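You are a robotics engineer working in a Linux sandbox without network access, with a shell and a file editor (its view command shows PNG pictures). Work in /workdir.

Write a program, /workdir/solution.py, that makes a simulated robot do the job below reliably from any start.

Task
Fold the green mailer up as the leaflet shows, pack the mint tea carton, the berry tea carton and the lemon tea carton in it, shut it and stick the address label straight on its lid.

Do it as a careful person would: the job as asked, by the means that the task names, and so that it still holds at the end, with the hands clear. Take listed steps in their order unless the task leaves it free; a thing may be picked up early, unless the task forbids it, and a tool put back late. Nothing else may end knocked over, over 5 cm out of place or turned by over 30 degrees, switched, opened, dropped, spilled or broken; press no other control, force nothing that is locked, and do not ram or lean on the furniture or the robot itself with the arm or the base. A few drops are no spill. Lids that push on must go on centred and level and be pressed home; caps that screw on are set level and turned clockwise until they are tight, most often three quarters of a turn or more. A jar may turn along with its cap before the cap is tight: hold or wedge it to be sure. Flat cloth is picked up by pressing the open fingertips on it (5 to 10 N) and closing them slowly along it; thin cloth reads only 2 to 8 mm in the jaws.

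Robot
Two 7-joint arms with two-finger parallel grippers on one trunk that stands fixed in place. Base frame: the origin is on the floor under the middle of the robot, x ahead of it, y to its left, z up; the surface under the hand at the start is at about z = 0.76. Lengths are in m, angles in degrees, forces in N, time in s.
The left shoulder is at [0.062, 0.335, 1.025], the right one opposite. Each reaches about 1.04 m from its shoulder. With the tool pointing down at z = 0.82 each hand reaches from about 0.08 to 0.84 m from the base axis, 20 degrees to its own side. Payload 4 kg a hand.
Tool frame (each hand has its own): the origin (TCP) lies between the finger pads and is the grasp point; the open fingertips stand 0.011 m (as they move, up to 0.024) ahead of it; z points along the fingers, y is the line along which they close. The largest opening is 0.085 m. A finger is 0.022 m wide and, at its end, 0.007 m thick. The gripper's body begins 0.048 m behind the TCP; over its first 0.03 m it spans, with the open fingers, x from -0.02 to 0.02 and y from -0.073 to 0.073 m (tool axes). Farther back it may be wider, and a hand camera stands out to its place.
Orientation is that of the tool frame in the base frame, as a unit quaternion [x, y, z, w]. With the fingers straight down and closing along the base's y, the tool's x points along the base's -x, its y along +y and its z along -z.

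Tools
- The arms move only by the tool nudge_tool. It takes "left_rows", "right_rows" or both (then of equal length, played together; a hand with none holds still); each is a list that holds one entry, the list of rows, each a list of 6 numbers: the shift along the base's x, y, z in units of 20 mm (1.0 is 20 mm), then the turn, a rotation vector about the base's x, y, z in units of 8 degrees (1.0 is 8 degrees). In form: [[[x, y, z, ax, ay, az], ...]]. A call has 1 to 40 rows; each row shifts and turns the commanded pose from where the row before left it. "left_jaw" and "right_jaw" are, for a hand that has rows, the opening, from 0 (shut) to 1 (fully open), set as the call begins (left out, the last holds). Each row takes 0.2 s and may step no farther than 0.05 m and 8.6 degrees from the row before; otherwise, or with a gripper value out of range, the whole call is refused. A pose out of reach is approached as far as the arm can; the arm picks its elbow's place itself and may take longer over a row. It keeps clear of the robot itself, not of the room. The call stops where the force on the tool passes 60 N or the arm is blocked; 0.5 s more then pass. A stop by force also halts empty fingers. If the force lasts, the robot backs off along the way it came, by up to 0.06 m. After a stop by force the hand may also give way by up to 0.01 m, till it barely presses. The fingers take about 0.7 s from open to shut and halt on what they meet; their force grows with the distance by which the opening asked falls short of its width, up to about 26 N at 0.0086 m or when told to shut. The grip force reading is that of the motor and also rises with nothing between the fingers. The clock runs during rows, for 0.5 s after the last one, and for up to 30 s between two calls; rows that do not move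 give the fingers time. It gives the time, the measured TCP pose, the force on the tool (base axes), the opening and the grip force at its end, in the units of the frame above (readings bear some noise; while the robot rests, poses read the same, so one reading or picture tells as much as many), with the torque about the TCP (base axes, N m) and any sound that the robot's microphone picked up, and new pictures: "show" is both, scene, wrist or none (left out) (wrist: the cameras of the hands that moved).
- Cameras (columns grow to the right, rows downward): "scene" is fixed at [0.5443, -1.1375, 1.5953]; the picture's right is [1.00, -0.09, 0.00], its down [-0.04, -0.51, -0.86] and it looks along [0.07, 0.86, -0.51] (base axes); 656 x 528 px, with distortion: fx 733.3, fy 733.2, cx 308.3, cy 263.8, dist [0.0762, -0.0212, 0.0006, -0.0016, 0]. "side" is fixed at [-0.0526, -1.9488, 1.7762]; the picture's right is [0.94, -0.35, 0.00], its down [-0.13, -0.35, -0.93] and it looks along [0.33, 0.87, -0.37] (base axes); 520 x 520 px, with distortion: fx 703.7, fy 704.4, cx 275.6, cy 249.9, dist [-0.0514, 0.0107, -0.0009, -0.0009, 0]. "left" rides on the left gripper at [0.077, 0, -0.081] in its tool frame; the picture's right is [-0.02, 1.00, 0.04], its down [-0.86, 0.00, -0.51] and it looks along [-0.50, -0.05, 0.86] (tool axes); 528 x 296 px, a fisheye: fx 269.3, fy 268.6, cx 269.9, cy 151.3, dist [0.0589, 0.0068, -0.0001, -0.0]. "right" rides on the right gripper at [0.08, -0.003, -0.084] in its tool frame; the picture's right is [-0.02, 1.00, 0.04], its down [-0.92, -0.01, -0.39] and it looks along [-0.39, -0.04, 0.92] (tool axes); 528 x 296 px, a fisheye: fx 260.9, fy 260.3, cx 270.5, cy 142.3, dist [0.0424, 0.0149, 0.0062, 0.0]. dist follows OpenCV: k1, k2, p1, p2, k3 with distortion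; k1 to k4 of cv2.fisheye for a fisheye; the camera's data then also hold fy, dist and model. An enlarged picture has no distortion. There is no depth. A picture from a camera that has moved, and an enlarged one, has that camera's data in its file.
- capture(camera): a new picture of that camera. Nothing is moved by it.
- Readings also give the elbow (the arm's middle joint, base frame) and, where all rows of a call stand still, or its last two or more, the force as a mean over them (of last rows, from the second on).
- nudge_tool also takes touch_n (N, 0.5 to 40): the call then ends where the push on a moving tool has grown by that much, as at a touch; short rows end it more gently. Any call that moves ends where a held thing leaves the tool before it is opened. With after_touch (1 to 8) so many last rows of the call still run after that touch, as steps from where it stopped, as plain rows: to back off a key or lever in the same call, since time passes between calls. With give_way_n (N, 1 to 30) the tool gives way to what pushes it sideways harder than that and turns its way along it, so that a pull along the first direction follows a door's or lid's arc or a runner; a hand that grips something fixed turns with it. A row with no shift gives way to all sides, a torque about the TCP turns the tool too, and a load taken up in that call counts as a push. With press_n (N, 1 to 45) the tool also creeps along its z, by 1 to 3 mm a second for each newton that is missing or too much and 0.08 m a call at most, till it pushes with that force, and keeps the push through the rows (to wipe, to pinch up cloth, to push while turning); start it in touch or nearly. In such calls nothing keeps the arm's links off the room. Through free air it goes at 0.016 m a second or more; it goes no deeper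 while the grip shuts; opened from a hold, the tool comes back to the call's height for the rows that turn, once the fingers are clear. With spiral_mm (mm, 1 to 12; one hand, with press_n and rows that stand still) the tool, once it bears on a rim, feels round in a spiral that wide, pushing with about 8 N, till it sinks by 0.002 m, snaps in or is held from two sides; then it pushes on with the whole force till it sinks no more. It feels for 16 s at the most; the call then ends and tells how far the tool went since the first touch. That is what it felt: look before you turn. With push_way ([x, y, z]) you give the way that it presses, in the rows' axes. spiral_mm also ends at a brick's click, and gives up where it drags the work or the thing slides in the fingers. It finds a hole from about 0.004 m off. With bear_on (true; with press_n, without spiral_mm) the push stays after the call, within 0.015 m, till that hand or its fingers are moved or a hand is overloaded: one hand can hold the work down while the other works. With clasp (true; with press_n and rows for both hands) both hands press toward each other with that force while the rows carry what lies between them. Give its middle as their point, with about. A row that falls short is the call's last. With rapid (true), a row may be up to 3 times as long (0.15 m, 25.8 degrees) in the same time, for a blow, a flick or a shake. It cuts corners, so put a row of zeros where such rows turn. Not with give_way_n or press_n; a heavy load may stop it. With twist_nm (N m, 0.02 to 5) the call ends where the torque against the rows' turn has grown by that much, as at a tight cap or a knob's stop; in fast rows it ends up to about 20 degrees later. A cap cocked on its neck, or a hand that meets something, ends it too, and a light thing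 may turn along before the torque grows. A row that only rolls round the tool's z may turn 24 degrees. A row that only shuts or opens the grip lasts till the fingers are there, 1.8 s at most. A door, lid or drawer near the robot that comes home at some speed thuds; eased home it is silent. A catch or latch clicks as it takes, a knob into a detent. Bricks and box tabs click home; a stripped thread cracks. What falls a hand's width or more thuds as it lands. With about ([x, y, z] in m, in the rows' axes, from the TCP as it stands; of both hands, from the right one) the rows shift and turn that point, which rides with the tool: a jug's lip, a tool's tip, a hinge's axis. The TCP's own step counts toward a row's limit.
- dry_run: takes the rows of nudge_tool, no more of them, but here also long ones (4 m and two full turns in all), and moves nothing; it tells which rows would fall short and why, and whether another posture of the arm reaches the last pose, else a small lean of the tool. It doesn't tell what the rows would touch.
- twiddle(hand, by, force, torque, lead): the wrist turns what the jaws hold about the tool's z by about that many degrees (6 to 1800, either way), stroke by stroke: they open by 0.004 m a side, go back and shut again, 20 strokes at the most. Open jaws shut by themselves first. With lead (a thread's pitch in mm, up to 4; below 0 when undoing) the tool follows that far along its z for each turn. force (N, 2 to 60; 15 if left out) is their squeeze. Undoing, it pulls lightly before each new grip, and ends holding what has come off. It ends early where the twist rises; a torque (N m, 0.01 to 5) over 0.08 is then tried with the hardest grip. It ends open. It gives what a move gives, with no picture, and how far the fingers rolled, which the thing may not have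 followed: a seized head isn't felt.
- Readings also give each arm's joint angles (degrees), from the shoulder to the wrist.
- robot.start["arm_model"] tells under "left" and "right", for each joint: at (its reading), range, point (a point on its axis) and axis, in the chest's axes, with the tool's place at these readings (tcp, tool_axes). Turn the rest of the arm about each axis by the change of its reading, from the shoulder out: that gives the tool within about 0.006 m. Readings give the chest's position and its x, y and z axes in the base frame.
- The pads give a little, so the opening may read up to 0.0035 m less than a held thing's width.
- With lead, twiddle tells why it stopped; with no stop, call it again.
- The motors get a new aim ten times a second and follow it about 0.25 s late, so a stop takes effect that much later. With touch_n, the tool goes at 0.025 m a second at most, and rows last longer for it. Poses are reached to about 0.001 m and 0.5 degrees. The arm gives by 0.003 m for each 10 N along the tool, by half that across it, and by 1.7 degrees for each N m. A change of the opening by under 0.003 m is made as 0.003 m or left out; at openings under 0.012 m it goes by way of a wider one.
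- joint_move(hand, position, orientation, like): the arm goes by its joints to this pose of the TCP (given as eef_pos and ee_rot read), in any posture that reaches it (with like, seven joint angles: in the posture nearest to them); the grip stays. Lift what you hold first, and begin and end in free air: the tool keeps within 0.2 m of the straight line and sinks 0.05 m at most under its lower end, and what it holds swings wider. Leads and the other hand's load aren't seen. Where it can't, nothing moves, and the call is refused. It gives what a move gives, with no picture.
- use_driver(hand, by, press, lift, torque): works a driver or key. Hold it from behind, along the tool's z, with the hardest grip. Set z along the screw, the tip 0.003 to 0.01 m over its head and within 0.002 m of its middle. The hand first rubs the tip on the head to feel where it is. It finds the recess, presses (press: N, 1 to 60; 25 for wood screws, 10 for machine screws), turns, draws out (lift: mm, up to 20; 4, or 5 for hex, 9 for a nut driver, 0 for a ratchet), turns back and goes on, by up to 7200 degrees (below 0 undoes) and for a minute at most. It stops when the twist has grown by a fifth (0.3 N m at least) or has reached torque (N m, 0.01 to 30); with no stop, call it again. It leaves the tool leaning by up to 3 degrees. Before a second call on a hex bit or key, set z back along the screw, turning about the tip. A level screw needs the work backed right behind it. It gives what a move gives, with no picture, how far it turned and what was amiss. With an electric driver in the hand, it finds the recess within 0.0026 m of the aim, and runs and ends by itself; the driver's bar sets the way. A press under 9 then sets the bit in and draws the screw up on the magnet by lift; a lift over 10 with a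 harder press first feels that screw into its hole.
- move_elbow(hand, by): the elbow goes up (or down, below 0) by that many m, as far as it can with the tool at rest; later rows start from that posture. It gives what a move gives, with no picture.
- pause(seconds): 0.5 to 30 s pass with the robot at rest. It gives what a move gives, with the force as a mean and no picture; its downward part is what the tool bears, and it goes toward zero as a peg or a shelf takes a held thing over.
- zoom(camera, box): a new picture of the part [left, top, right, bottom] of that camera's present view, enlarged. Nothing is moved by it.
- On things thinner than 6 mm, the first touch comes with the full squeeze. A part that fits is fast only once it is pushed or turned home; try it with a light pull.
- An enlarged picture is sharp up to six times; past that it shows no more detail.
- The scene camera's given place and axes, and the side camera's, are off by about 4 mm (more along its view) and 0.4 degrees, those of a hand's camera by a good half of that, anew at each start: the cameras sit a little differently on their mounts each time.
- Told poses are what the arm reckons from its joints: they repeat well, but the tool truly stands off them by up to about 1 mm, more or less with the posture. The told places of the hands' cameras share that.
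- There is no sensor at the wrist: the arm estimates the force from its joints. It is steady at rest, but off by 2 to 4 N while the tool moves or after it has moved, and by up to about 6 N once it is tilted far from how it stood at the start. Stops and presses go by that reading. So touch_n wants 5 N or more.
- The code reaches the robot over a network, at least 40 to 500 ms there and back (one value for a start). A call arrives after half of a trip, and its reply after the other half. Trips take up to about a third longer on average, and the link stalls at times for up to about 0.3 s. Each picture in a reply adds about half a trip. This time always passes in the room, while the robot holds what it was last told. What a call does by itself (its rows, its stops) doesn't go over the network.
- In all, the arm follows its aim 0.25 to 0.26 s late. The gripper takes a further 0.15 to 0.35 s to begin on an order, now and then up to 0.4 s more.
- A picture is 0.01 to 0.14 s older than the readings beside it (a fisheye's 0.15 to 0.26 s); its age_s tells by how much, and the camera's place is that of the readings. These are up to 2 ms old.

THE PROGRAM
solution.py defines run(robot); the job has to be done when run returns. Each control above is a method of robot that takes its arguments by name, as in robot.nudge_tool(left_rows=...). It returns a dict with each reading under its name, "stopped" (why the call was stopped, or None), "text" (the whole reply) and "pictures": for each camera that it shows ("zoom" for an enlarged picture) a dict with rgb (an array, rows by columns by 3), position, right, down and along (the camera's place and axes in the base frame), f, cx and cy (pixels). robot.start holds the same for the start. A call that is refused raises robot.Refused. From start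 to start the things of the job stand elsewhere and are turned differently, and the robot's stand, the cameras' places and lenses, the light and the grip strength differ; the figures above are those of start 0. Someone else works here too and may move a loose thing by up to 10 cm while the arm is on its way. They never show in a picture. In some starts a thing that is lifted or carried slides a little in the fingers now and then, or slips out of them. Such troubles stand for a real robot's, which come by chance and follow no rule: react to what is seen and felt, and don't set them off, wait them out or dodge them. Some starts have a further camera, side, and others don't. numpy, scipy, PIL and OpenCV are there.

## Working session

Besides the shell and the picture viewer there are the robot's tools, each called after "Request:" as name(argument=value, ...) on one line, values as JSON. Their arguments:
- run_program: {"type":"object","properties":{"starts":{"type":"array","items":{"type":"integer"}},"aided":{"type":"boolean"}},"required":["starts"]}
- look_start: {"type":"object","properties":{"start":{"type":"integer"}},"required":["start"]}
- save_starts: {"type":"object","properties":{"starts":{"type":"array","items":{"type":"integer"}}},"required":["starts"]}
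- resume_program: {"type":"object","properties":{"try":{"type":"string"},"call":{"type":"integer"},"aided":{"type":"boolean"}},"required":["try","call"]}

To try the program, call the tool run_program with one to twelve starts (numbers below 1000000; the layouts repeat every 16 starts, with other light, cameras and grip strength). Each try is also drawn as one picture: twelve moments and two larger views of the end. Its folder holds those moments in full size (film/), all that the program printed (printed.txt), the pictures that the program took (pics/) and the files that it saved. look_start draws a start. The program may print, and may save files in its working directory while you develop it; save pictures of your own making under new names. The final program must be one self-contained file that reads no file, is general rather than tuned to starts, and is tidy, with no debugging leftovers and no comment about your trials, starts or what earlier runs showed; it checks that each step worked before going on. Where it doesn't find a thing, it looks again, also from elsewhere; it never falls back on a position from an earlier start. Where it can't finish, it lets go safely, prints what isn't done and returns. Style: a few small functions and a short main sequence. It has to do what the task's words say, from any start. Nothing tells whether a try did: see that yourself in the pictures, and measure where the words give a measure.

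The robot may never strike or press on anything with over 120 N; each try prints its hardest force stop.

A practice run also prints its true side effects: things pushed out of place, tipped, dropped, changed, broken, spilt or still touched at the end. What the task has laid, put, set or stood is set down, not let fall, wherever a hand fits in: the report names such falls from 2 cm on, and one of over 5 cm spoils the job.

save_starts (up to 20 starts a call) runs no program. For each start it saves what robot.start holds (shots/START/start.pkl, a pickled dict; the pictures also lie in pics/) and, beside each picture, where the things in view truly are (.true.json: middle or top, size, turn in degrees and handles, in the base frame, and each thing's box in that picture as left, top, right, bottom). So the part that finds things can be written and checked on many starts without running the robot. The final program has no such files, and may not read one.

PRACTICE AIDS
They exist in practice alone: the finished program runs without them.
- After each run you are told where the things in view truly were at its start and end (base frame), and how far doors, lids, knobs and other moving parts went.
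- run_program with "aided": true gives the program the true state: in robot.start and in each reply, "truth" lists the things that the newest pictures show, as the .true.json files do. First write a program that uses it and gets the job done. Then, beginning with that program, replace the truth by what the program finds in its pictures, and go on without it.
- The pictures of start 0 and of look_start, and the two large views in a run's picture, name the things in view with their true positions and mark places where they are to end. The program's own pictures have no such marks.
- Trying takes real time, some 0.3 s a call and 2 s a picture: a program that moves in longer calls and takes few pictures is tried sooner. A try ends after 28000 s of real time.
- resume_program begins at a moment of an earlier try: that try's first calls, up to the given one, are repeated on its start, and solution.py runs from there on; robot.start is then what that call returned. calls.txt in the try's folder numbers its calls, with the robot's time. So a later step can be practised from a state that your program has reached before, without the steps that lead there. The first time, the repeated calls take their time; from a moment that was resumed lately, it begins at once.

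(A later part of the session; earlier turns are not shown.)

```bash
cd /workdir && ls && md5sum solution.py sol090.py && cat dev/x35.py && diff -r src src090
```

```text
__pycache__
brief.py
dev
ed.py
good057.py
joints.txt
last.sh
log.txt
mk.sh
mont.py
pics
runs
see.sh
shots
show_true.py
sol077.py
sol084.py
sol087.py
sol090.py
solution.py
src
src057
src062
src063
src064
src071
src073
src077
src083
src087
src090
st.py
start0
strip.py
18c881a3c59d763db6829166b383ba49  solution.py
d2b5107e31dc83140461ccfdaacc871d  sol090.py
def main():
    box.angles = dict.fromkeys(PANELS, 0) | {'front': 85}; box.home = [485, -127]; arms.clicks = 0
    arms.holding = {LEFT: True, RIGHT: True}; arms.exits = {LEFT: (45, [(32, 0, -38)]), RIGHT: (70, [(0, 0, -70)])}
    log(arms.opening(LEFT), arms.opening(RIGHT))
    first = [True]
    def step(hand):
        if not first: return fold_back_wall(hand)
        first.clear()
        upright, rest = (0, 0, 115, -35, 80), (0, 0, 85, -35, 88)
        S = np.array([(24, 10.5, 0, 0, 88), (17, 2, 30, -4, 120), (0, 0, 66, -16, 108), upright]); bend_back(hand, *[a + (b - a) * t for a, b in zip(S, S[1:]) for t in (0, 0.5)], upright)
        arms.exits[hand] = 70, PAST_WING
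        bend_back(hand, upright, (0, 0, 150, -62, 72), touch_n=15)
        arms.wait(8)
        bend_back(hand, upright, rest)
    step(RIGHT)
diff -r src/50_fold.py src090/50_fold.py
87,91c87,88
<     for ends in zip(states, states[1:]):
<         poses = [both_grips(hand, *state) for state in np.linspace(*ends, 13)]
<         both({side: [pose[side] for pose in poses] for side in NAME}, **options); note('bent', arms.force(hand), arms.force(-hand), arms.opening(-hand))
<         if min(arms.opening(side) for side in NAME) < 1:
<             raise Unfinished("the card slipped out of the fingers")
---
>     poses = [both_grips(hand, *state) for ends in zip(states, states[1:]) for state in np.linspace(*ends, 13)]
>     both({side: [pose[side] for pose in poses] for side in NAME}, **options); note('bent', arms.force(hand))
98c95
<     if both_grips(hand, *states[0])[hand][2, 3] < 112:
---
>     if both_grips(hand, *states[0])[hand][2, 3] < 80:
```

```bash
cd /workdir && wc -l src/*.py && cat src/50_fold.py
```

```text
   81 src/10_geom.py
  160 src/20_arms.py
   47 src/30_model.py
  268 src/40_vision.py
  229 src/45_common.py
  343 src/50_fold.py
  215 src/60_pack.py
   26 src/70_main.py
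 1369 total


# Folding

def hold_down(hand):
    pose = tool((0, 35, 6), leaning(hand * X, 28), Y, (0, 6.5 * hand, TIP))
    travel(hand, pose @ shift(0, 0, -30), jaw=0)
    go(hand, [pose])
    press(hand, 43)


def lift_front_edge(hand):
    """Lifts the flat front wall half way, by the friction of a finger's pad on its cut edge."""
    corner = (0, -hand * 42.5, fingertip(85))
    at = lambda angle, radius: tool(apply(turn(-X, angle, FRONT), (hand * 26, -54 - radius, -0.7)), leaning(-Y, 4), -hand * X, corner)
    radius = lambda: np.linalg.norm((apply(local(hand), corner) - FRONT)[1:])
    travel(hand, shift(0, 0, 4) @ at(0, 76), height=45, jaw=85)
    go(hand, [at(0, 76), at(0, 61)], stride=1.5); note('touch', radius())
    edge = radius()
    go(hand, [at(angle, edge - 10) for angle in steps(0, 50, 1.3)], loaded=True); note('lifted', radius())
    lifted = radius() > edge - 6
    go(hand, [shift(0, -28, 8) @ local(hand)], loaded=True)
    if not lifted:
        raise Unfinished("the front wall did not come up")


def push_front_wall(hand):
    def at(angle, radius=52):
        place = apply(turn(-X, angle, FRONT), (hand * 25, -54 - radius, 0))
        return tool(place, leaning(-Y, np.interp(angle, [40, 110], [45, 15])), -hand * X, (0, 6.5 * hand, TIP))

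    rise(hand, 10, jaw=0)
    travel(hand, at(14, 100), height=55)
    go(hand, [at(13, 80), at(18, 62)] + [at(angle) for angle in steps(30, 120, 10)], stride=10)
    go(hand, [at(angle) for angle in steps(122, 148, 2)], touch_n=15); note('over')
    arms.wait(8)
    go(hand, [at(angle) for angle in steps(125, 55, 10)] + [at(55, 95)])


def fold_front_wall(hand):
    hold_down(-hand)
    if box.angles["front"] < 12:
        feel_table(hand, (hand * 30, -70, 0))
        lift_front_edge(hand)
    push_front_wall(hand)


def front_grip(hand, angle=88, lean=40):
    flat = tool((hand * 42, -54 - 55, 1.5), (-hand * sin(lean), cos(lean), 0), -hand * X, (0, 0, 0))
    return turn(-X, angle, FRONT) @ flat


def take_front(hand, *path):
    """Takes the mailer by its front wall and slides it along the path."""
    if not arms.holding[hand]:
        take(hand, front_grip(hand), way=[(32, 0, -38)])
    box.pose = path[-1]
    arms.move(hand, [pose @ front_grip(hand) for pose in path], stride=8)


def lid_grip(hand, wall=90, lid=-35, rise=12):
    flat = tool((hand * (91 - 0.2 * rise), 180 + rise, 1.5), (-hand * cos(rise), -sin(rise), 0), Y, (0, 0, 0))
    return turn(X, wall, BACK) @ turn(X, lid, LID) @ flat


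PAST_WING = (-4, 0, -14), (72, 0, -35)


def take_lid(hand, wall, lid):
    """Takes the lid, coming in along its plane so that the wrist stays close, and brings it to these angles."""
    now = box.angles["back"], box.angles["lid"]
    take(hand, lid_grip(hand, *now), 70, PAST_WING)
    go(hand, [lid_grip(hand, *angles) for angles in np.linspace(now, (wall, lid), 8)], stride=8); note('lid')


def rolled(hand, angle, reach=232):
    """The blank tipped up on the side of `hand`, about the end of its other side."""
    return turn(-hand * Y, angle, (-hand * reach, 0, 0))


def both_grips(hand, roll, sag, wall, lid, front):
    """The poses of one hand on the lid and of the other on the front wall."""
    return {hand: rolled(hand, roll) @ turn(-X, sag, FRONT) @ lid_grip(hand, wall, lid), -hand: rolled(hand, roll) @ front_grip(-hand, front)}


def bend_back(hand, *states, **options):
    for ends in zip(states, states[1:]):
        poses = [both_grips(hand, *state) for state in np.linspace(*ends, 13)]
        both({side: [pose[side] for pose in poses] for side in NAME}, **options); note('bent', arms.force(hand), arms.force(-hand), arms.opening(-hand))
        if min(arms.opening(side) for side in NAME) < 1:
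            raise Unfinished("the card slipped out of the fingers")


def fold_back_wall(hand):
    """Tips the blank so that `hand` can take the lid, and bends the back wall well past upright."""
    take_front(-hand, box.place(min(box.home[0], WORK_X - 10)))
    states = [(0, 0, box.angles["back"], box.angles["lid"], 88)]
    if both_grips(hand, *states[0])[hand][2, 3] < 112:
        states = [(24, 10.5, *states[0][2:]), (17, 4, 35, -20, 100)]
    tipping = [rolled(hand, angle) @ front_grip(-hand) for angle in steps(0, states[0][0], 3)]
    go(-hand, tipping); note('rolled')
    try:
        take(hand, both_grips(hand, *states[0])[hand], 70, [(0, 0, -70)])
    except Unfinished:
        let_go(hand)
        go(-hand, tipping[::-1], touch_n=10)
        raise
    upright, rest = (0, 0, 115, -35, 80), (0, 0, 85, -35, 88)
    bend_back(hand, *states, (0, 0, 62, -20, 92), upright)
    arms.exits[hand] = 70, PAST_WING
    bend_back(hand, upright, (0, 0, 150, -62, 72), touch_n=15)
    arms.wait(8)
    bend_back(hand, upright, rest)
    box.pose = box.place()
    both({side: [pose] for side, pose in both_grips(hand, *rest).items()}, stride=8)


def ear_grip(hand, wall, angle):
    way, lean, rise = (-1, -15, 88) if wall == "front" else (1, 29, 72)
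    flat = tool((hand * (125.5 - way * 1.5), way * 96, 1.5), (-hand * sin(lean), -way * cos(lean), 0), -way * hand * X)
    return panel_poses({wall: rise, (wall + " ear", hand): angle})[wall + " ear", hand] @ flat


def fold_ears(hand):
    stretch = lambda pose: max(0, wrist_reach(hand, pose @ ear_grip(hand, "back", 153)) - 712)
    places = [shift(x, y, 0) @ box.place() for x in range(-70, 1, 10) for y in range(-30, 31, 5)]
    near = min(places, key=lambda pose: stretch(pose) + box.squeeze(pose, 8) + apart(pose, box.place()) / 10)
    take_front(-hand, box.place(near[0, 3]), near)
    for wall in ("front", "back"):
        if not box.angles[wall + " ear", hand]:
            take(hand, ear_grip(hand, wall, 0), 36)
            go(hand, [ear_grip(hand, wall, angle) for angle in steps(0, 153, 8)]); note('ear')
            arms.wait(6)
            go(hand, [ear_grip(hand, wall, angle) for angle in steps(150, 90, 8)])
            box.angles[wall + " ear", hand] = 90
            let_go(hand)
    take_front(-hand, box.place(near[0, 3]), box.place())


def side_finger(hand, u, z, lean, opening=0):
    """The pose with the tip of the inner finger at `u`, `z`, midway along the side wall."""
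    return tool((hand * u, 0, z), leaning(hand * X, lean) + 0.15 * Y, Y, (0, -hand * (opening / 2 + 3), TIP))


def side_sweep(hand, first=36):
    """Carries the side wall's far end up along its arc."""
    return [side_finger(hand, 88 + 122 * cos(a), 122 * sin(a), np.interp(a, [36, 84], [45, 25])) for a in steps(first, 84, 8)]


def raise_side(hand):
    """Tips the mailer so that `hand` gets under the side wall, and creases that wall upright."""
    tipping = [rolled(hand, angle, 88.2) @ front_grip(-hand) for angle in steps(0, 21, 4)]
    sweep = side_sweep(hand)
    take_front(-hand, box.place())
    travel(hand, side_finger(hand, 250, 100, 45), height=150, jaw=0)
    go(-hand, tipping); note('tipped')
    go(hand, [side_finger(hand, 220, 85, 45), sweep[0]], stride=10)
    arms.exits[hand] = None, [(0, 0, -40)]
    go(-hand, tipping[::-1]); note('level')
    if arms.force(-hand)[2] > 16:
        raise Unfinished("the mailer slid in the fingers")
    go(hand, sweep, stride=8); note('up')
    arms.wait(6)
    go(hand, sweep[::-1], stride=12)


def wall_grip(hand):
    return side_finger(hand, 50.8, 30, 0, 62)


def hold_square(hand):
    """Holds the mailer by a finished side wall, or else by its lid with the back wall upright."""
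    if box.angles["inner", hand]:
        return take(hand, wall_grip(hand), 35, thickness=9.5)
    take_front(-hand, box.place())
    take_lid(hand, 89, -35)
    rise(hand, -12, stride=1, touch_n=6)
    rise(hand, -5); note('borne')
    let_go(-hand)


def seat_tabs(hand):
    """Pinches the side wall flat, eases the grip so that the tabs sink into their slots, and pushes it down."""
    arms.grip(hand, 26)
    go(hand, [side_finger(hand, 52, 12, 0, 62)], stride=2)
    for _ in range(8):
        if arms.grip(hand, 0) < 11:
            break
        note('stalled')
        arms.grip(hand, arms.opening(hand) + 3.5)
    arms.grip(hand, 10)
    pinch(hand, 9.5)
    press(hand, 45, bear_on=False); note('pressed')
    arms.grip(hand, 10)


def roll_in(hand):
    """Rolls the side wall's inner half over the ears."""
    hold_square(-hand)
    sweep = side_sweep(hand, min(box.angles["outer", hand] - 4, 36))
    travel(hand, sweep[0] @ shift(0, 0, -40), height=170, jaw=0)
    go(hand, sweep, stride=10); note('up')
    arms.grip(hand, 62)
    arms.exits[hand] = 25, [(0, 0, -85)]
    stroke = (52, 105, 22), (42, 88, 20), (39, 72, 20), (42, 55, 15), (46, 38, 6), (50.8, 22, 0)
    go(hand, [side_finger(hand, *place, 62) for place in stroke], stride=6); note('down')
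    seat_tabs(hand)
    box.angles |= dict.fromkeys(["front", "back", ("outer", hand), ("top", hand), ("inner", hand)], 90)


def lock_tabs(hand, clicks):
    """Presses on the side wall until both of its tabs have clicked home."""
    for v in (0, -28, 28, 0):
        if arms.clicks < clicks + 2:
            pose = tool((hand * 83, v, 77))
            travel(hand, pose, height=110, jaw=0)
            press(hand, 45); note('top', apply(local(hand), (0, 0, TIP)))
            let_go(hand)
    if arms.clicks < clicks + 2:
        raise Unfinished("a side wall's tabs did not click home")


def fold_mailer():
    persist(square_blank)
    fold(fold_front_wall, RIGHT if box.pose[1, 3] > -30 else LEFT, {"front": 83})
    fold(fold_back_wall, RIGHT, {"back": 72, "lid": -25})
    for hand in NAME:
        fold(fold_ears, hand, {})
    for hand in NAME:
        fold(raise_side, hand, {("outer", hand): 45})
    for hand in NAME:
        clicks = arms.clicks
        fold(roll_in, hand, {})
        lock_tabs(hand, clicks)


# Shutting

def lid_part(name, lid=-8, angle=0):
    return panel_poses({"back": 90, name: angle, "lid": lid})[name]


def fold_tuck(hand):
    def at(angle):
        flap = lid_part("tuck", angle=angle)
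        return tool(apply(flap, (hand * 25, 272, 0)), leaning(hand * X, 30), Y, (11 * np.clip(3 * flap[1, 2], -1, 1), 0, TIP))

    travel(hand, shift(0, 30, 0) @ at(0), height=260, jaw=0)
    go(hand, [shift(0, 8, 0) @ at(0)] + [at(angle) for angle in steps(30, 85, 10)], stride=8); note('tuck')
    arms.wait(6)
    box.angles["tuck"] = 45
    go(hand, [at(angle) for angle in steps(85, 25, 15)] + [shift(0, 0, 35) @ at(25), shift(hand * 60, -120, 35) @ at(25)]); note('free')


def wing_grip(hand, lid, angle, lean=20):
    return lid_part(("wing", hand), lid, angle) @ tool((hand * 116.6, 192, 1.5), (-hand * sin(lean), -cos(lean), 0), -hand * X)


def swing_wings(states, stride=8):
    """Leads the lid and its wings through these pairs of angles, taking the weight off the mailer's back edge."""
    both({side: [shift(0, 0, 2 - lid / 19) @ wing_grip(side, lid, wing) for lid, wing in states] for side in NAME}, stride=stride); note('wings')


def tuck_in_wings(hand, lid):
    """Bends both wings square and swings the lid half shut by them."""
    for side in (hand, -hand):
        let_go(side)
        take(side, wing_grip(side, lid, box.angles["wing", side]), way=[(0, 0, -40)])
    arms.spread_elbows(); note('elbows')
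    swing_wings(np.linspace((lid, box.angles["wing", hand]), (0, 91), 12))
    box.angles |= {"lid": 0, ("wing", LEFT): 48, ("wing", RIGHT): 48}
    box.pose = placed(575, np.clip(0, box.home[1] - 115, box.home[1] + 115), box.table, -90)
    swing_wings([(0, 91)], stride=4)
    swing_wings([(angle, 91) for angle in steps(0, 47, 4)])
    leave_wing(hand)
    rise(hand, 95)


def leave_wing(hand):
    arms.exits[hand] = 18, np.array([(0, -36, 0), (hand * 28, -36, 0)]) @ local(hand)[:3, :3]
    let_go(hand); note('free')


def pin_box(hand):
    """Looks where the half shut mailer stands, and holds it down by a side wall."""
    pose = tool((hand * 83.5, 15, 76), leaning(hand * X, 20), hand * X, (-11, 0, TIP))
    travel(hand, shift(hand * 10, 0, 45) @ pose, height=110, jaw=0)
    box.locate(arms.look(*NAME), [{"lid": 42, "tuck": 47, ("wing", LEFT): 89, ("wing", RIGHT): 89}, {}])
    go(hand, [shift(hand * 10, 0, 15) @ pose, pose])
    press(hand, 28); note('pinned', apply(local(hand), (-11, 0, TIP)))


def on_lid(hand, lid, v, lean):
    """The pose, with the jaws 50 mm open, whose rear fingertip lies on the lid."""
    place = apply(lid_part("lid", lid), (0, v, 0))
    return tool(place, leaning(-Y, lean) - 0.45 * hand * X, hand * X, (11, -hand * 25, fingertip(50)))


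def astride(hand, lid, tuck):
    """The pose with one fingertip on the lid and the other on its tuck flap."""
    slant = np.degrees(np.arcsin(37 * sin(tuck) / 50))
    return on_lid(hand, lid, 228.5 + 37 * cos(tuck) - 50 * cos(slant), lid - 90 + slant)


def lift_lid(hand):
    """Raises a lid that has come down with its tuck flap outside, by a slanted finger under the flap's edge."""
    edges = [apply(lid_part("tuck", lid, box.angles["tuck"]), (0, 290, 0)) for lid in steps(box.angles["lid"] + 4, 42, 4)]
    path = [tool(edge, leaning(-Y, 40), Y, (11, 0, 10)) for edge in edges]
    pin_box(-hand)
    travel(hand, shift(0, -12, 0) @ path[0], height=195, jaw=0)
    go(hand, path + [shift(0, -35, 0) @ path[-1]], stride=6); note('raised')
    let_go(-hand)


def shut_lid(hand):
    if box.angles["wing", -hand] < 20:
        take_lid(-hand, 90, -8)
        if box.angles["tuck"] < 25:
            fold_tuck(hand)
        arms.exits[-hand] = 45, [(-4, 0, -20)]
        tuck_in_wings(hand, -8)
    elif box.angles["lid"] < 35:
        tuck_in_wings(hand, box.angles["lid"])
    elif 50 < box.angles["lid"] < 82 and box.angles["tuck"] < 75:
        lift_lid(hand)
    travel(hand, astride(hand, 42, 48), height=195, jaw=50); note('astride')
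    if arms.holding[-hand]:
        leave_wing(-hand)
    pin_box(-hand)
    go(hand, [astride(hand, *state) for state in [(46, 85), (46, 100), (46, 115), (56, 115), (61, 113), (65, 104)]], stride=5); note('in')
    if go(hand, [on_lid(hand, *state) for state in [(65, 190, 0), (70, 200, -10), (80, 200, -10), (86, 200, -10)]], stride=4, touch_n=12):
        raise Unfinished("the tuck flap came down on something")
    note('down')
    press(hand, 15); note('pressed', apply(local(hand), (11, -hand * 25, fingertip(50))))
    if (local(hand) - on_lid(hand, 90, 200, -10))[2, 3] > 5:
        raise Unfinished("the lid did not come down on the walls")
    arms.wait(8)


def shut_mailer():
    shut = dict.fromkeys(["lid", "tuck", ("wing", LEFT), ("wing", RIGHT)], 90)
    fold(shut_lid, LEFT, shut)
    box.angles |= shut
```

Request:
resume_program(try="090_start70006", call=70, aided=true)

```text
start 70006: the program ran to its end; ended at 205 s after 13 calls; force stops 0; side effects: parcel front is still touched; parcel lid is still touched; parcel right dust is still touched; parcel hangs over the edge; picture: runs/094_start70006/film.png
truly, at the start (base frame, m): green mailer middle [0.579, -0.112, 0.765], turned -135.0 degrees; mint tea carton middle [0.566, 0.239, 0.779], turned 5.0 degrees; green mailer inside top [0.582, -0.115, 0.766], turned -135.0 degrees; berry tea carton middle [0.557, 0.324, 0.779], turned -170.0 degrees; lemon tea carton middle [0.589, 0.159, 0.779], turned -149.0 degrees; address label middle [0.543, -0.449, 0.838], turned -77.0 degrees; tea carton board middle [0.578, 0.234, 0.767], turned 7.0 degrees; green mailer right front ear middle [0.441, -0.129, 0.765], turned to -0.0 degrees (shut 90.0, open 0.0); green mailer right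 wall top middle [0.467, -0.226, 0.765], turned to 0.0 degrees (shut 90.0, open 0.0); green mailer right outer wall middle [0.493, -0.199, 0.765], turned to -0.0 degrees (shut 90.0, open 0.0); green mailer right inner wall middle [0.441, -0.252, 0.765], turned to 0.0 degrees (shut 90.0, open 0.0); green mailer left front ear middle [0.594, 0.027, 0.765], turned to -0.0 degrees (shut 90.0, open 0.0); green mailer front wall middle [0.517, -0.05, 0.765], turned to 0.0 degrees (shut 90.0, open 0.0); green mailer right back ear middle [0.565, -0.25, 0.765], turned to 0.0 degrees (shut 90.0, open 0.0); green mailer back wall middle [0.642, -0.174, 0.765], turned to -0.0 degrees (shut 90.0, open 0.0); water jug middle [0.783, 0.45, 0.868], turned 123.0 degrees
truly, at the end (base frame, m): green mailer middle [0.43, -0.127, 0.765], turned -83.0 degrees; mint tea carton middle [0.561, 0.244, 0.779], turned 2.0 degrees; green mailer inside top [0.434, -0.126, 0.767], turned -83.0 degrees; berry tea carton middle [0.557, 0.328, 0.779], turned -173.0 degrees; lemon tea carton middle [0.58, 0.163, 0.779], turned -152.0 degrees; address label middle [0.543, -0.449, 0.838], turned -77.0 degrees; green mailer right lid wing middle [0.512, -0.219, 0.886], turned to 7.1 degrees (shut 90.0, open 0.0); green mailer front wall middle [0.404, -0.13, 0.782], turned to 148.0 degrees (shut 90.0, open 0.0); green mailer back wall middle [0.49, -0.119, 0.8], turned to 77.5 degrees (shut 90.0, open 0.0); green mailer left front ear middle [0.384, -0.025, 0.79], turned to -26.9 degrees (shut 90.0, open 0.0); green mailer left back ear middle [0.476, -0.011, 0.798], turned to 0.5 degrees (shut 90.0, open 0.0); green mailer right back ear middle [0.503, -0.227, 0.799], turned to 0.1 degrees (shut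 90.0, open 0.0); green mailer lid middle [0.503, -0.117, 0.885], turned to 3.6 degrees (shut 90.0, open 0.0); green mailer left outer wall middle [0.415, -0.005, 0.765], turned to 0.3 degrees (shut 90.0, open 0.0); green mailer left lid wing middle [0.49, -0.016, 0.884], turned to 0.7 degrees (shut 90.0, open 0.0); green mailer tuck flap middle [0.514, -0.116, 0.967], turned to 0.0 degrees (shut 90.0, open 0.0)
truly, parts that move: green mailer right front ear turns from 90 (shut) to 0 (open) degrees: -0 at the start, -0.5 to -0 on the way, -0.5 at the end; green mailer right wall top turns from 90 (shut) to 0 (open) degrees: 0 at the start, 0 to 0 on the way, 0 at the end; green mailer right outer wall turns from 90 (shut) to 0 (open) degrees: -0 at the start, -0 to -0 on the way, -0 at the end; green mailer right inner wall turns from 90 (shut) to 0 (open) degrees: 0 at the start, 0 to 0 on the way, 0 at the end; green mailer left front ear turns from 90 (shut) to 0 (open) degrees: -0 at the start, -26.9 to -0 on the way, -26.9 at the end; green mailer front wall turns from 90 (shut) to 0 (open) degrees: 0 at the start, 0 to 148 on the way, 148 at the end; green mailer right back ear turns from 90 (shut) to 0 (open) degrees: 0 at the start, 0 to 0.1 on the way, 0.1 at the end; green mailer back wall turns from 90 (shut) to 0 (open) degrees: -0 at the start, -2.4 to 79.7 on the way, 77.5 at the end
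```

```bash
cd /workdir && cat runs/094_start70006/log.txt | cut -c1-260; cat runs/094_start70006/printed.txt | tail -5; ls runs | tail -6
```

```text
3.2 3.2
#71 bent [-4.4 -4.5 -0.8] [ 0.7  2.6 -2. ] 4.1 r F(4,-4,-1) e(-0,-1,1) w2.7 box(-16,2,68,2,t17) F=110 lid=-3 Rw=6 
#72 bent [-5.4 -6.   1.1] [1.2 2.6 0.1] 4.4 r F(6,-5,1) e(0,-2,-0) w3.2 box(-9,-5,65,3,t22) B=4 F=130 Lt=5 lid=6 
#73 bent [-3.5 -7.6  1.1] [0.5 3.8 0.4] 3.6 r F(8,-4,1) e(0,2,1) w3.2 box(-1,-9,37,3,t22) B=7 F=131 Lfe=-8 Lo=6 lid=10 
#74 bent [ 2.4 -9.9  4.4] [-5.3  7.2 18.2] 7.1 r F(10,2,4) e(3,4,2) w2.7 box(2,-22,14,2,t15) B=19 F=136 lid=17 
#75 bent [  6.  -11.8   6.7] [ 2.1  7.5 24.2] 14.5 r F(12,6,7) e(3,2,1) w3.2 box(1,-29,6,3,t7) B=58 F=139 Rw=3 
#76 bent [  3.8 -13.3   8.3] [ 5.4  6.9 24.8] 13.6 r F(13,4,8) e(-1,-0,0) w3.2 box(-1,-47,1,7,t0) B=80 F=146 Lfe=-19 Rw=7 
#77 bent [-0.1 -5.7  2.7] [-0.5  1.9 10. ] 0.0 r F(6,-0,3) e(0,0,0) w3.2 box(-0,-55,1,7,t1) B=78 F=148 Lfe=-26 lid=4 Rw=7 
<run_path>.Unfinished: the card slipped out of the fingers ['run1456', 'main1509', 'step1506', 'bend_back876']
      all: B=78 F=148 Lfe=-27 lid=4 Rw=7
RESULT mint  [-352.  175.   25.   85.] t0 berry [-436.  182.   25.  -90.] t0 lemon [-270.  184.   25.  -69.] t0 addre [333.  73.  77.   6.] t0 B=78 F=148 Lfe=-27 lid=4 Rw=7
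090_start70012
090_start70014
090_start70015
092_start70006
093_start70006
094_start70006
```

View /workdir/runs/094_start70006/film.png

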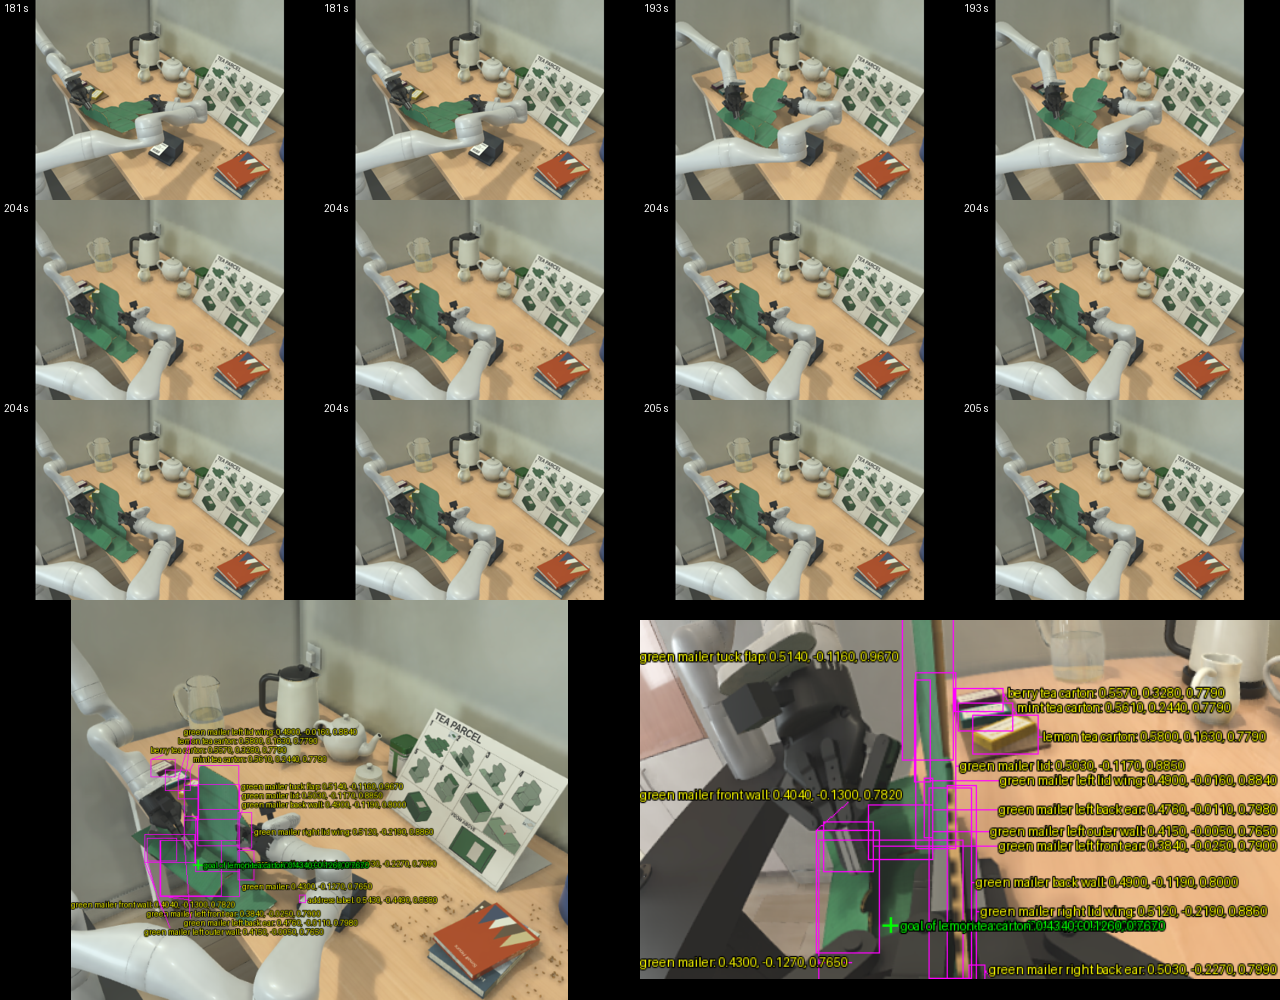

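```bash
cd /workdir && cat dev/dbg.py | head -120; cat src/20_arms.py
```

```text
import pickle, time, sys
from PIL import Image
np.set_printoptions(precision=1, suppress=True, linewidth=200)
LOG, JLOG = open('log.txt', 'w'), open('joints.txt', 'w')
SHORT = {'front wall': 'F', 'back wall': 'B', 'lid': 'lid', 'tuck flap': 'tuck'}
for _s in ('left', 'right'):
    for _a, _b in (('front ear', 'fe'), ('back ear', 'be'), ('outer wall', 'o'), ('wall top', 't'), ('inner wall', 'i'), ('lid wing', 'w')):
        SHORT[_s + ' ' + _a] = _s[0].upper() + _b
N0 = 0
class Spy:
    def __init__(s, robot):
        s.r = robot; s.start = robot.start; s.Refused = robot.Refused; s.n = N0; s.last = robot.start; s.hand = 'right'; s.all = {}
        s.truth = {t['name']: t for t in robot.start.get('truth', [])}; s.cams = dict(robot.start.get('pictures') or {})
    def __getattr__(s, name):
        def call(**kw):
            if 'box' in globals(): remember()
            r = getattr(s.r, name)(**kw); s.n += 1
            if 'truth' in r: s.truth = {t['name']: t for t in r['truth']}
            if name in ('nudge_tool', 'pause'): s.all = {}
            s.all.update(s.truth); EVER.update(s.truth)
            if 'clock' in r:
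                s.last = r
                if 'left_joint angles' in r: print(s.n, name, f"{r['clock']:.0f}", *[np.round(np.r_[r[h + '_joint angles'], np.multiply(r[h + '_eef_pos'], 1000), r[h + '_contact_force']]).astype(int).tolist() for h in ('left', 'right')], file=JLOG, flush=True)
            for h in ('left', 'right'):
                if h + '_rows' in kw: s.hand = h
            if name not in ('zoom', 'capture'):
                extra = [l[:150] for l in r['text'].split('\n') if not l.startswith(('left_', 'right_', 'left j', 'right j', 'chest', 'clock', 'stops so far')) and 'as much as was asked' not in l]
                if extra: log('   !', s.n, name, extra)
            return r
        return call
def log(*a): print(*a, file=LOG, flush=True)
def parts(d):
    DONE = {'l': box.angles.get(('inner', LEFT)) and arms.clicks >= 4 or N0 > 200, 'r': box.angles.get(('inner', RIGHT)) and arms.clicks >= 2 or N0 > 200}
    return ' '.join(f"{SHORT.get(k[13:], k)}={t['now']:.0f}" for k, t in sorted(d.items()) if 'now' in t and abs(t['now']) > (7 if k.endswith('ear') else 2.5) and not (k.endswith('ear') and 85 < t['now'] < 95) and not (DONE.get(k[13]) and k.endswith(('r wall', 'top'))))
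def boxerr():
    m = spy.truth.get('green mailer')
    if not m or getattr(box, 'pose', None) is None: return ''
    p = apply(np.linalg.inv(box.pose), np.multiply(m['centre'], 1000))
    return f"box({p[0]:.0f},{p[1]:.0f},{p[2]:.0f},{(m['yaw'] - np.degrees(np.arctan2(box.pose[1, 0], box.pose[0, 0])) + 180) % 360 - 180:.0f},t{m['tilt']})"
JR = np.array([[-175, 175], [-126, 126], [-175, 175], [2, 145], [-175, 175], [-117, 117], [-175, 175]])
def joints():
    out = ''
    for h in ('left', 'right'):
        q = np.array(spy.last[h + '_joint angles']); m = np.minimum(q - JR[:, 0], JR[:, 1] - q)
        out += ''.join(f' {h[0]}j{i + 1}={q[i]:.0f}' for i in np.where(m < 10)[0])
    return out
def note(*a):
    remember()
    h = spy.hand; r = spy.last
    R = box.pose[:3, :3] if getattr(box, 'pose', None) is not None else np.eye(3)
    k = LEFT if h == 'left' else RIGHT
    e = R.T @ (arms.pose(k) - arms.aim[k])[:3, 3]
    f = lambda v: '(' + ','.join(f'{x:.0f}' for x in v) + ')'
    log(f"#{spy.n}", *[f'{x:.1f}' if isinstance(x, float) else x for x in a], h[0], 'F' + f(R.T @ r[h + '_contact_force']), 'e' + f(e), f"w{r[h + '_gripper_width'] * 1000:.1f}", boxerr(), parts(spy.truth), joints())
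def keep(name, p):
    Image.fromarray(p['rgb']).save(name + '.png'); pickle.dump((p, {k: v for k, v in spy.last.items() if k != 'pictures'}, spy.truth), open(name + '.pkl', 'wb'))
def snap(name, size=380, at=(0, 20, 80), cam='scene', world=None):
    pic = spy.cams.get(cam) or spy.capture(camera=cam)['pictures'][cam]
    spy.cams[cam] = pic
    P = (apply(box.pose, at) if world is None else np.asarray(world)) / 1000; d = P - pic['position']; z = d @ pic['along']
    c = np.array([pic['cx'] + pic['f'] * (d @ pic['right']) / z, pic['cy'] + pic['f'] * (d @ pic['down']) / z]); h = size / 2000 * pic['f'] / z
    H, W = pic['rgb'].shape[:2]; hw = h * W / H
    r = spy.zoom(camera=cam, box=[int(max(0, c[0] - hw)), int(max(0, c[1] - h)), int(min(W, c[0] + hw)), int(min(H, c[1] + h))])
    im = r['pictures']['zoom']['rgb'].copy(); cv2.putText(im, f'{spy.n} {name}', (5, 25), 0, 0.9, (255, 0, 0), 2)
    Image.fromarray(im).save(f's{spy.n:03d}_{name}.png')
    allparts()
def allparts(cams=None):
    d = {}; cams = cams or ('scene', 'left' if spy.hand == 'right' else 'right', spy.hand)
    for c in cams:
        spy.capture(camera=c); d.update(spy.truth)
    ALL.update(d); log('      all:', parts(d))
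ALL = {}
class Box: pose = None
def true_pose():
    m = spy.truth['green mailer']
    ax = [t['axis'] for k, t in spy.truth.items() if k.endswith('right outer wall')]
    return shift(m['centre'][0] * 1000, m['centre'][1] * 1000, m['foot_top_z'][0] * 1000) @ turn(Z, m['yaw'])
def setup(robot):
    global spy, arms, box
    spy = Spy(robot); arms = Arms(spy); box = Mailer()

real_run = run
def run(robot):
    import traceback
    setup(robot)
    if STATE: restore(STATE)
    try: main()
    except Exception:
        log(traceback.format_exc().strip().split('\n')[-1], [f.name + str(f.lineno) for f in traceback.extract_tb(sys.exc_info()[2])]); snap('fail')
    try: result()
    except Exception as e: log('no result', e)
    pickle.dump(SEEN, open('seen.pkl', 'wb')); pickle.dump(STATES, open('states.pkl', 'wb'))
def hush():
    try: spy.r.zoom(camera='scene', box=[0, 0, 40, 32])
    except Exception: pass


class Abort(Exception): pass
SEEN = []; STATES = {}
def remember():
    STATES[spy.n] = (place_of(box.pose).tolist(), {k: float(v) for k, v in box.angles.items()}, {h: (c.error.tolist(), c.gains.tolist()) for h, c in arms.cameras.items()}, {h: bool(v) for h, v in arms.holding.items()}, {h: (o, np.array(w).tolist()) for h, (o, w) in arms.exits.items()}, None if box.home is None else [float(v) for v in box.home], arms.clicks)
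def restore(st):
    box.pose, box.angles = placed(*st[0]), st[1]; arms.holding = st[3]; arms.exits = st[4]; box.home = st[5]; arms.clicks = st[6]; box.clearance = lambda pose: 50
    for h, (e, g) in st[2].items(): arms.cameras[h].error, arms.cameras[h].gains = np.array(e), np.float32(g)
def short(k): return {'front': 'F', 'back': 'B'}.get(k, k) if isinstance(k, str) else 'LxR'[k[1] + 1] + k[0][0]
def seen(name, views, faces, q, pose, more=''):
    t = spy.all.get('green mailer' if name == 'mailer' else name); e = ''
    if t:
        T = placed(t['centre'][0] * 1000, t['centre'][1] * 1000, t['foot_top_z'][name != 'mailer'] * 1000, t['yaw']); e = place_of(np.linalg.inv(T) @ pose); e[3] = wrap(e[3], 0, 180)
        e = f"err {e} tilt {t['tilt']}" + ('' if name == 'mailer' else f" size {t['size'][0] * 1000:.0f}x{t['size'][1] * 1000:.0f}")
    if isinstance(more, dict): more = ' '.join(f'{short(k)}={v:.0f}' for k, v in more.items()) + ' | ' + parts(spy.all)
    log(f'#{spy.n} [{len(SEEN)}] see {name[:7]} q={q:.2f}', place_of(pose if name == 'mailer' else np.linalg.inv(box.pose) @ pose), e, more)
    SEEN.append((name, [(v.picture, v.camera.error, v.camera.gains) for v in views], faces, pose, dict(spy.all), dict(box.angles)))

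EVER = {}
def rel(name):
    m, t = EVER.get('green mailer'), EVER.get(name)
    if not t: return ''
    T = lambda t, k: placed(t['centre'][0] * 1000, t['centre'][1] * 1000, t['foot_top_z'][k] * 1000, t['yaw'])
    return f"{name[:5]} {place_of(np.linalg.inv(T(m, 0) if m else box.pose) @ T(t, 1)).round()} t{t['tilt']}"


# Moving the arms

class Unfinished(Exception):
    """A step did not work."""


DOWN = Rotation.from_matrix(tool((0, 0, 0), camera=X)[:3, :3])


def lean_and_heading(pose, near):
    """Splits a tool's turn into its lean and the heading of its camera, taken within half a turn of `near`."""
    axis = np.cross(-Z, pose[:3, 2])
    lean = axis / (np.linalg.norm(axis) + 1e-9) * np.arccos(np.clip(-pose[2, 2], -1, 1))
    heading = bearing(Rotation.from_rotvec(-lean).apply(pose[:3, 0]))
    return np.r_[lean, np.radians(wrap(heading, near))]


def row(first, last):
    spin = Rotation.from_matrix(last[:3, :3] @ first[:3, :3].T).as_rotvec(degrees=True)
    return np.r_[(last[:3, 3] - first[:3, 3]) / 20, spin / 8]


def advance(pose, step):
    moved = shift(step[:3] * 20) @ pose
    moved[:3, :3] = Rotation.from_rotvec(step[3:] * 8, degrees=True).as_matrix() @ pose[:3, :3]
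    return moved


def shoulder(hand):
    return np.array([62, -335 * hand, 1025])


def wrist_reach(hand, pose):
    return np.linalg.norm(apply(pose, WRIST) - shoulder(hand))


def within_reach(hand, pose):
    """Leans a pose toward the shoulder as far as the arm's length demands."""
    inward = shoulder(hand) - pose[:3, 3]
    poses = (turn(np.cross(Z, inward), angle, pose[:3, 3]) @ pose for angle in range(45))
    return next((pose for pose in poses if wrist_reach(hand, pose) < 715), pose)


class Arms:
    """Both arms, moved along lists of tool poses, and their cameras."""

    def __init__(self, robot):
        self.robot, self.reading, self.clicks = robot, robot.start, 0
        self.aim = {hand: self.pose(hand) for hand in NAME}
        self.holding, self.exits = {hand: False for hand in NAME}, {}
        self.cameras = {hand: Camera() for hand in NAME}

    def read(self, reply):
        self.reading = reply
        self.clicks += "".join(re.findall("heard:.*", reply["text"])).count("click")

    def pose(self, hand):
        pose = shift(np.multiply(self.reading[NAME[hand] + "_eef_pos"], 1000))
        pose[:3, :3] = Rotation.from_quat(self.reading[NAME[hand] + "_ee_rot"]).as_matrix()
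        return pose

    def force(self, hand):
        return np.array(self.reading[NAME[hand] + "_contact_force"])

    def opening(self, hand):
        return self.reading[NAME[hand] + "_gripper_width"] * 1000

    def track(self, paths, stride):
        """Splits the paths into steps that are short enough for one row each."""
        track = [self.aim]
        for goals in zip(*paths.values()):
            start = track[-1]
            legs = {hand: row(start[hand], goal) for hand, goal in zip(paths, goals)}
            count = int(max(max(np.linalg.norm(leg[:3]) * 20 / stride, np.linalg.norm(leg[3:])) for leg in legs.values()) - 1e-6) + 1
            track += [{hand: advance(start[hand], leg * (n + 1) / count) for hand, leg in legs.items()} for n in range(count)]
        return track[1:]

    def move_both(self, paths, stride=30, jaw=None, loaded=False, **options):
        """Follows the paths together and tells whether a touch ended the motion; an elbow that meets the room is raised.

        The rows start from the measured pose, or from the last aim where the hand is `loaded` on purpose."""
        if not loaded:
            self.aim.update({hand: self.pose(hand) for hand in paths})
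        if jaw is not None:
            options.update({NAME[hand] + "_jaw": float(min(jaw / 85, 1)) for hand in paths})
            self.holding.update(dict.fromkeys(paths, False))
        track = self.track(paths, stride)
        while track:
            legs = list(zip([self.aim] + track, track[:40]))
            rows = {NAME[hand] + "_rows": [[row(a[hand], b[hand]).tolist() for a, b in legs]] for hand in paths}
            self.read(self.robot.nudge_tool(**rows, **options))
            stop, text = self.reading["stopped"], self.reading["text"]
            self.aim.update({hand: self.pose(hand) for hand in paths} if stop or "press_n" in options else legs[-1][1])
            freed = any(re.search(NAME[hand] + " (upper |fore)arm leant", text) and self.move_elbow(hand, 40) > 10 for hand in paths)
            if stop and "left the tool" in stop:
                if any(self.holding[hand] for hand in paths):
                    self.holding.update(dict.fromkeys(paths, False))
                    raise Unfinished("something slipped out of the fingers")
            elif stop and not freed and "touch_n" in options:
                return True
            elif stop and not freed or "out of reach" in text and any(apart(self.aim[hand], self.pose(hand)) > 30 for hand in paths):
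                raise Unfinished("a hand could not get where it had to")
            done = int(re.search(r"in row (\d+)", text)[1]) - freed if stop else 40
            track = self.track({hand: [poses[hand] for poses in track[done:]] for hand in paths}, stride)
        return False

    def move(self, hand, path, **options):
        return self.move_both({hand: path}, **options)

    def route(self, hand, goal, height, count=9):
        """The way to a pose: up to `height`, across while the wrist turns within its range, and down."""
        start = self.pose(hand)
        wound = bearing(start[:3, 3] - shoulder(hand)) + hand * self.reading[NAME[hand] + "_joint angles"][6]
        ends = [np.r_[lean_and_heading(pose, near), pose[:2, 3], max(pose[2, 3], height)] for pose, near in ((start, wound), (goal, 35 * hand))]
        path = []
        for state in np.linspace(*ends, count):
            path.append(shift(state[4:]))
            path[-1][:3, :3] = (Rotation.from_rotvec(state[:3]) * Rotation.from_rotvec(state[3] * Z) * DOWN).as_matrix()
        return [within_reach(hand, pose) for pose in path] + [goal]

    def travel(self, goals, height, **options):
        self.move_both({hand: self.route(hand, goal, height) for hand, goal in goals.items()}, **options)

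    def settle(self, hand, pose):
        """Brings the arm at this pose back into its usual posture, from which it drifts whenever the wrist turns."""
        name, azimuth = NAME[hand], bearing(apply(pose, WRIST) - shoulder(hand))
        like = [hand * azimuth - 16, 25, -30, 85, 0, 75, hand * wrap(bearing(pose[:, 0]) - azimuth) - 12]
        position, orientation = (pose[:3, 3] / 1000).tolist(), Rotation.from_matrix(pose[:3, :3]).as_quat().tolist()
        if any(np.abs(np.subtract(self.reading[name + "_joint angles"], like)) > (90, 90, 12, 90, 60, 70, 90)):
            with contextlib.suppress(self.robot.Refused):
                self.read(self.robot.joint_move(hand=name, position=position, orientation=orientation, like=like))

    def elbow_height(self, hand):
        return self.reading[NAME[hand] + "_elbow"][2] * 1000

    def move_elbow(self, hand, distance):
        """Raises or lowers an elbow and returns how far it went."""
        before = self.elbow_height(hand)
        with contextlib.suppress(self.robot.Refused):
            self.read(self.robot.move_elbow(hand=NAME[hand], by=distance / 1000))
        return self.elbow_height(hand) - before

    def spread_elbows(self):
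        """Lowers both elbows outward, so that they stay apart when the hands work close together."""
        for hand in NAME:
            self.move_elbow(hand, 1190 - self.elbow_height(hand))

    def grip(self, hand, opening):
        self.move(hand, [self.aim[hand]], jaw=opening, loaded=True)
        self.holding[hand] = self.opening(hand) > opening + 0.2 and self.reading[NAME[hand] + "_grasp_force"] > 3
        return self.opening(hand)

    def wait(self, seconds):
        self.read(self.robot.pause(seconds=seconds))

    def look(self, *hands):
        self.wait(0.5)
        return [View(self.robot.capture(camera=NAME[hand])["pictures"][NAME[hand]], self.cameras[hand]) for hand in hands]
```

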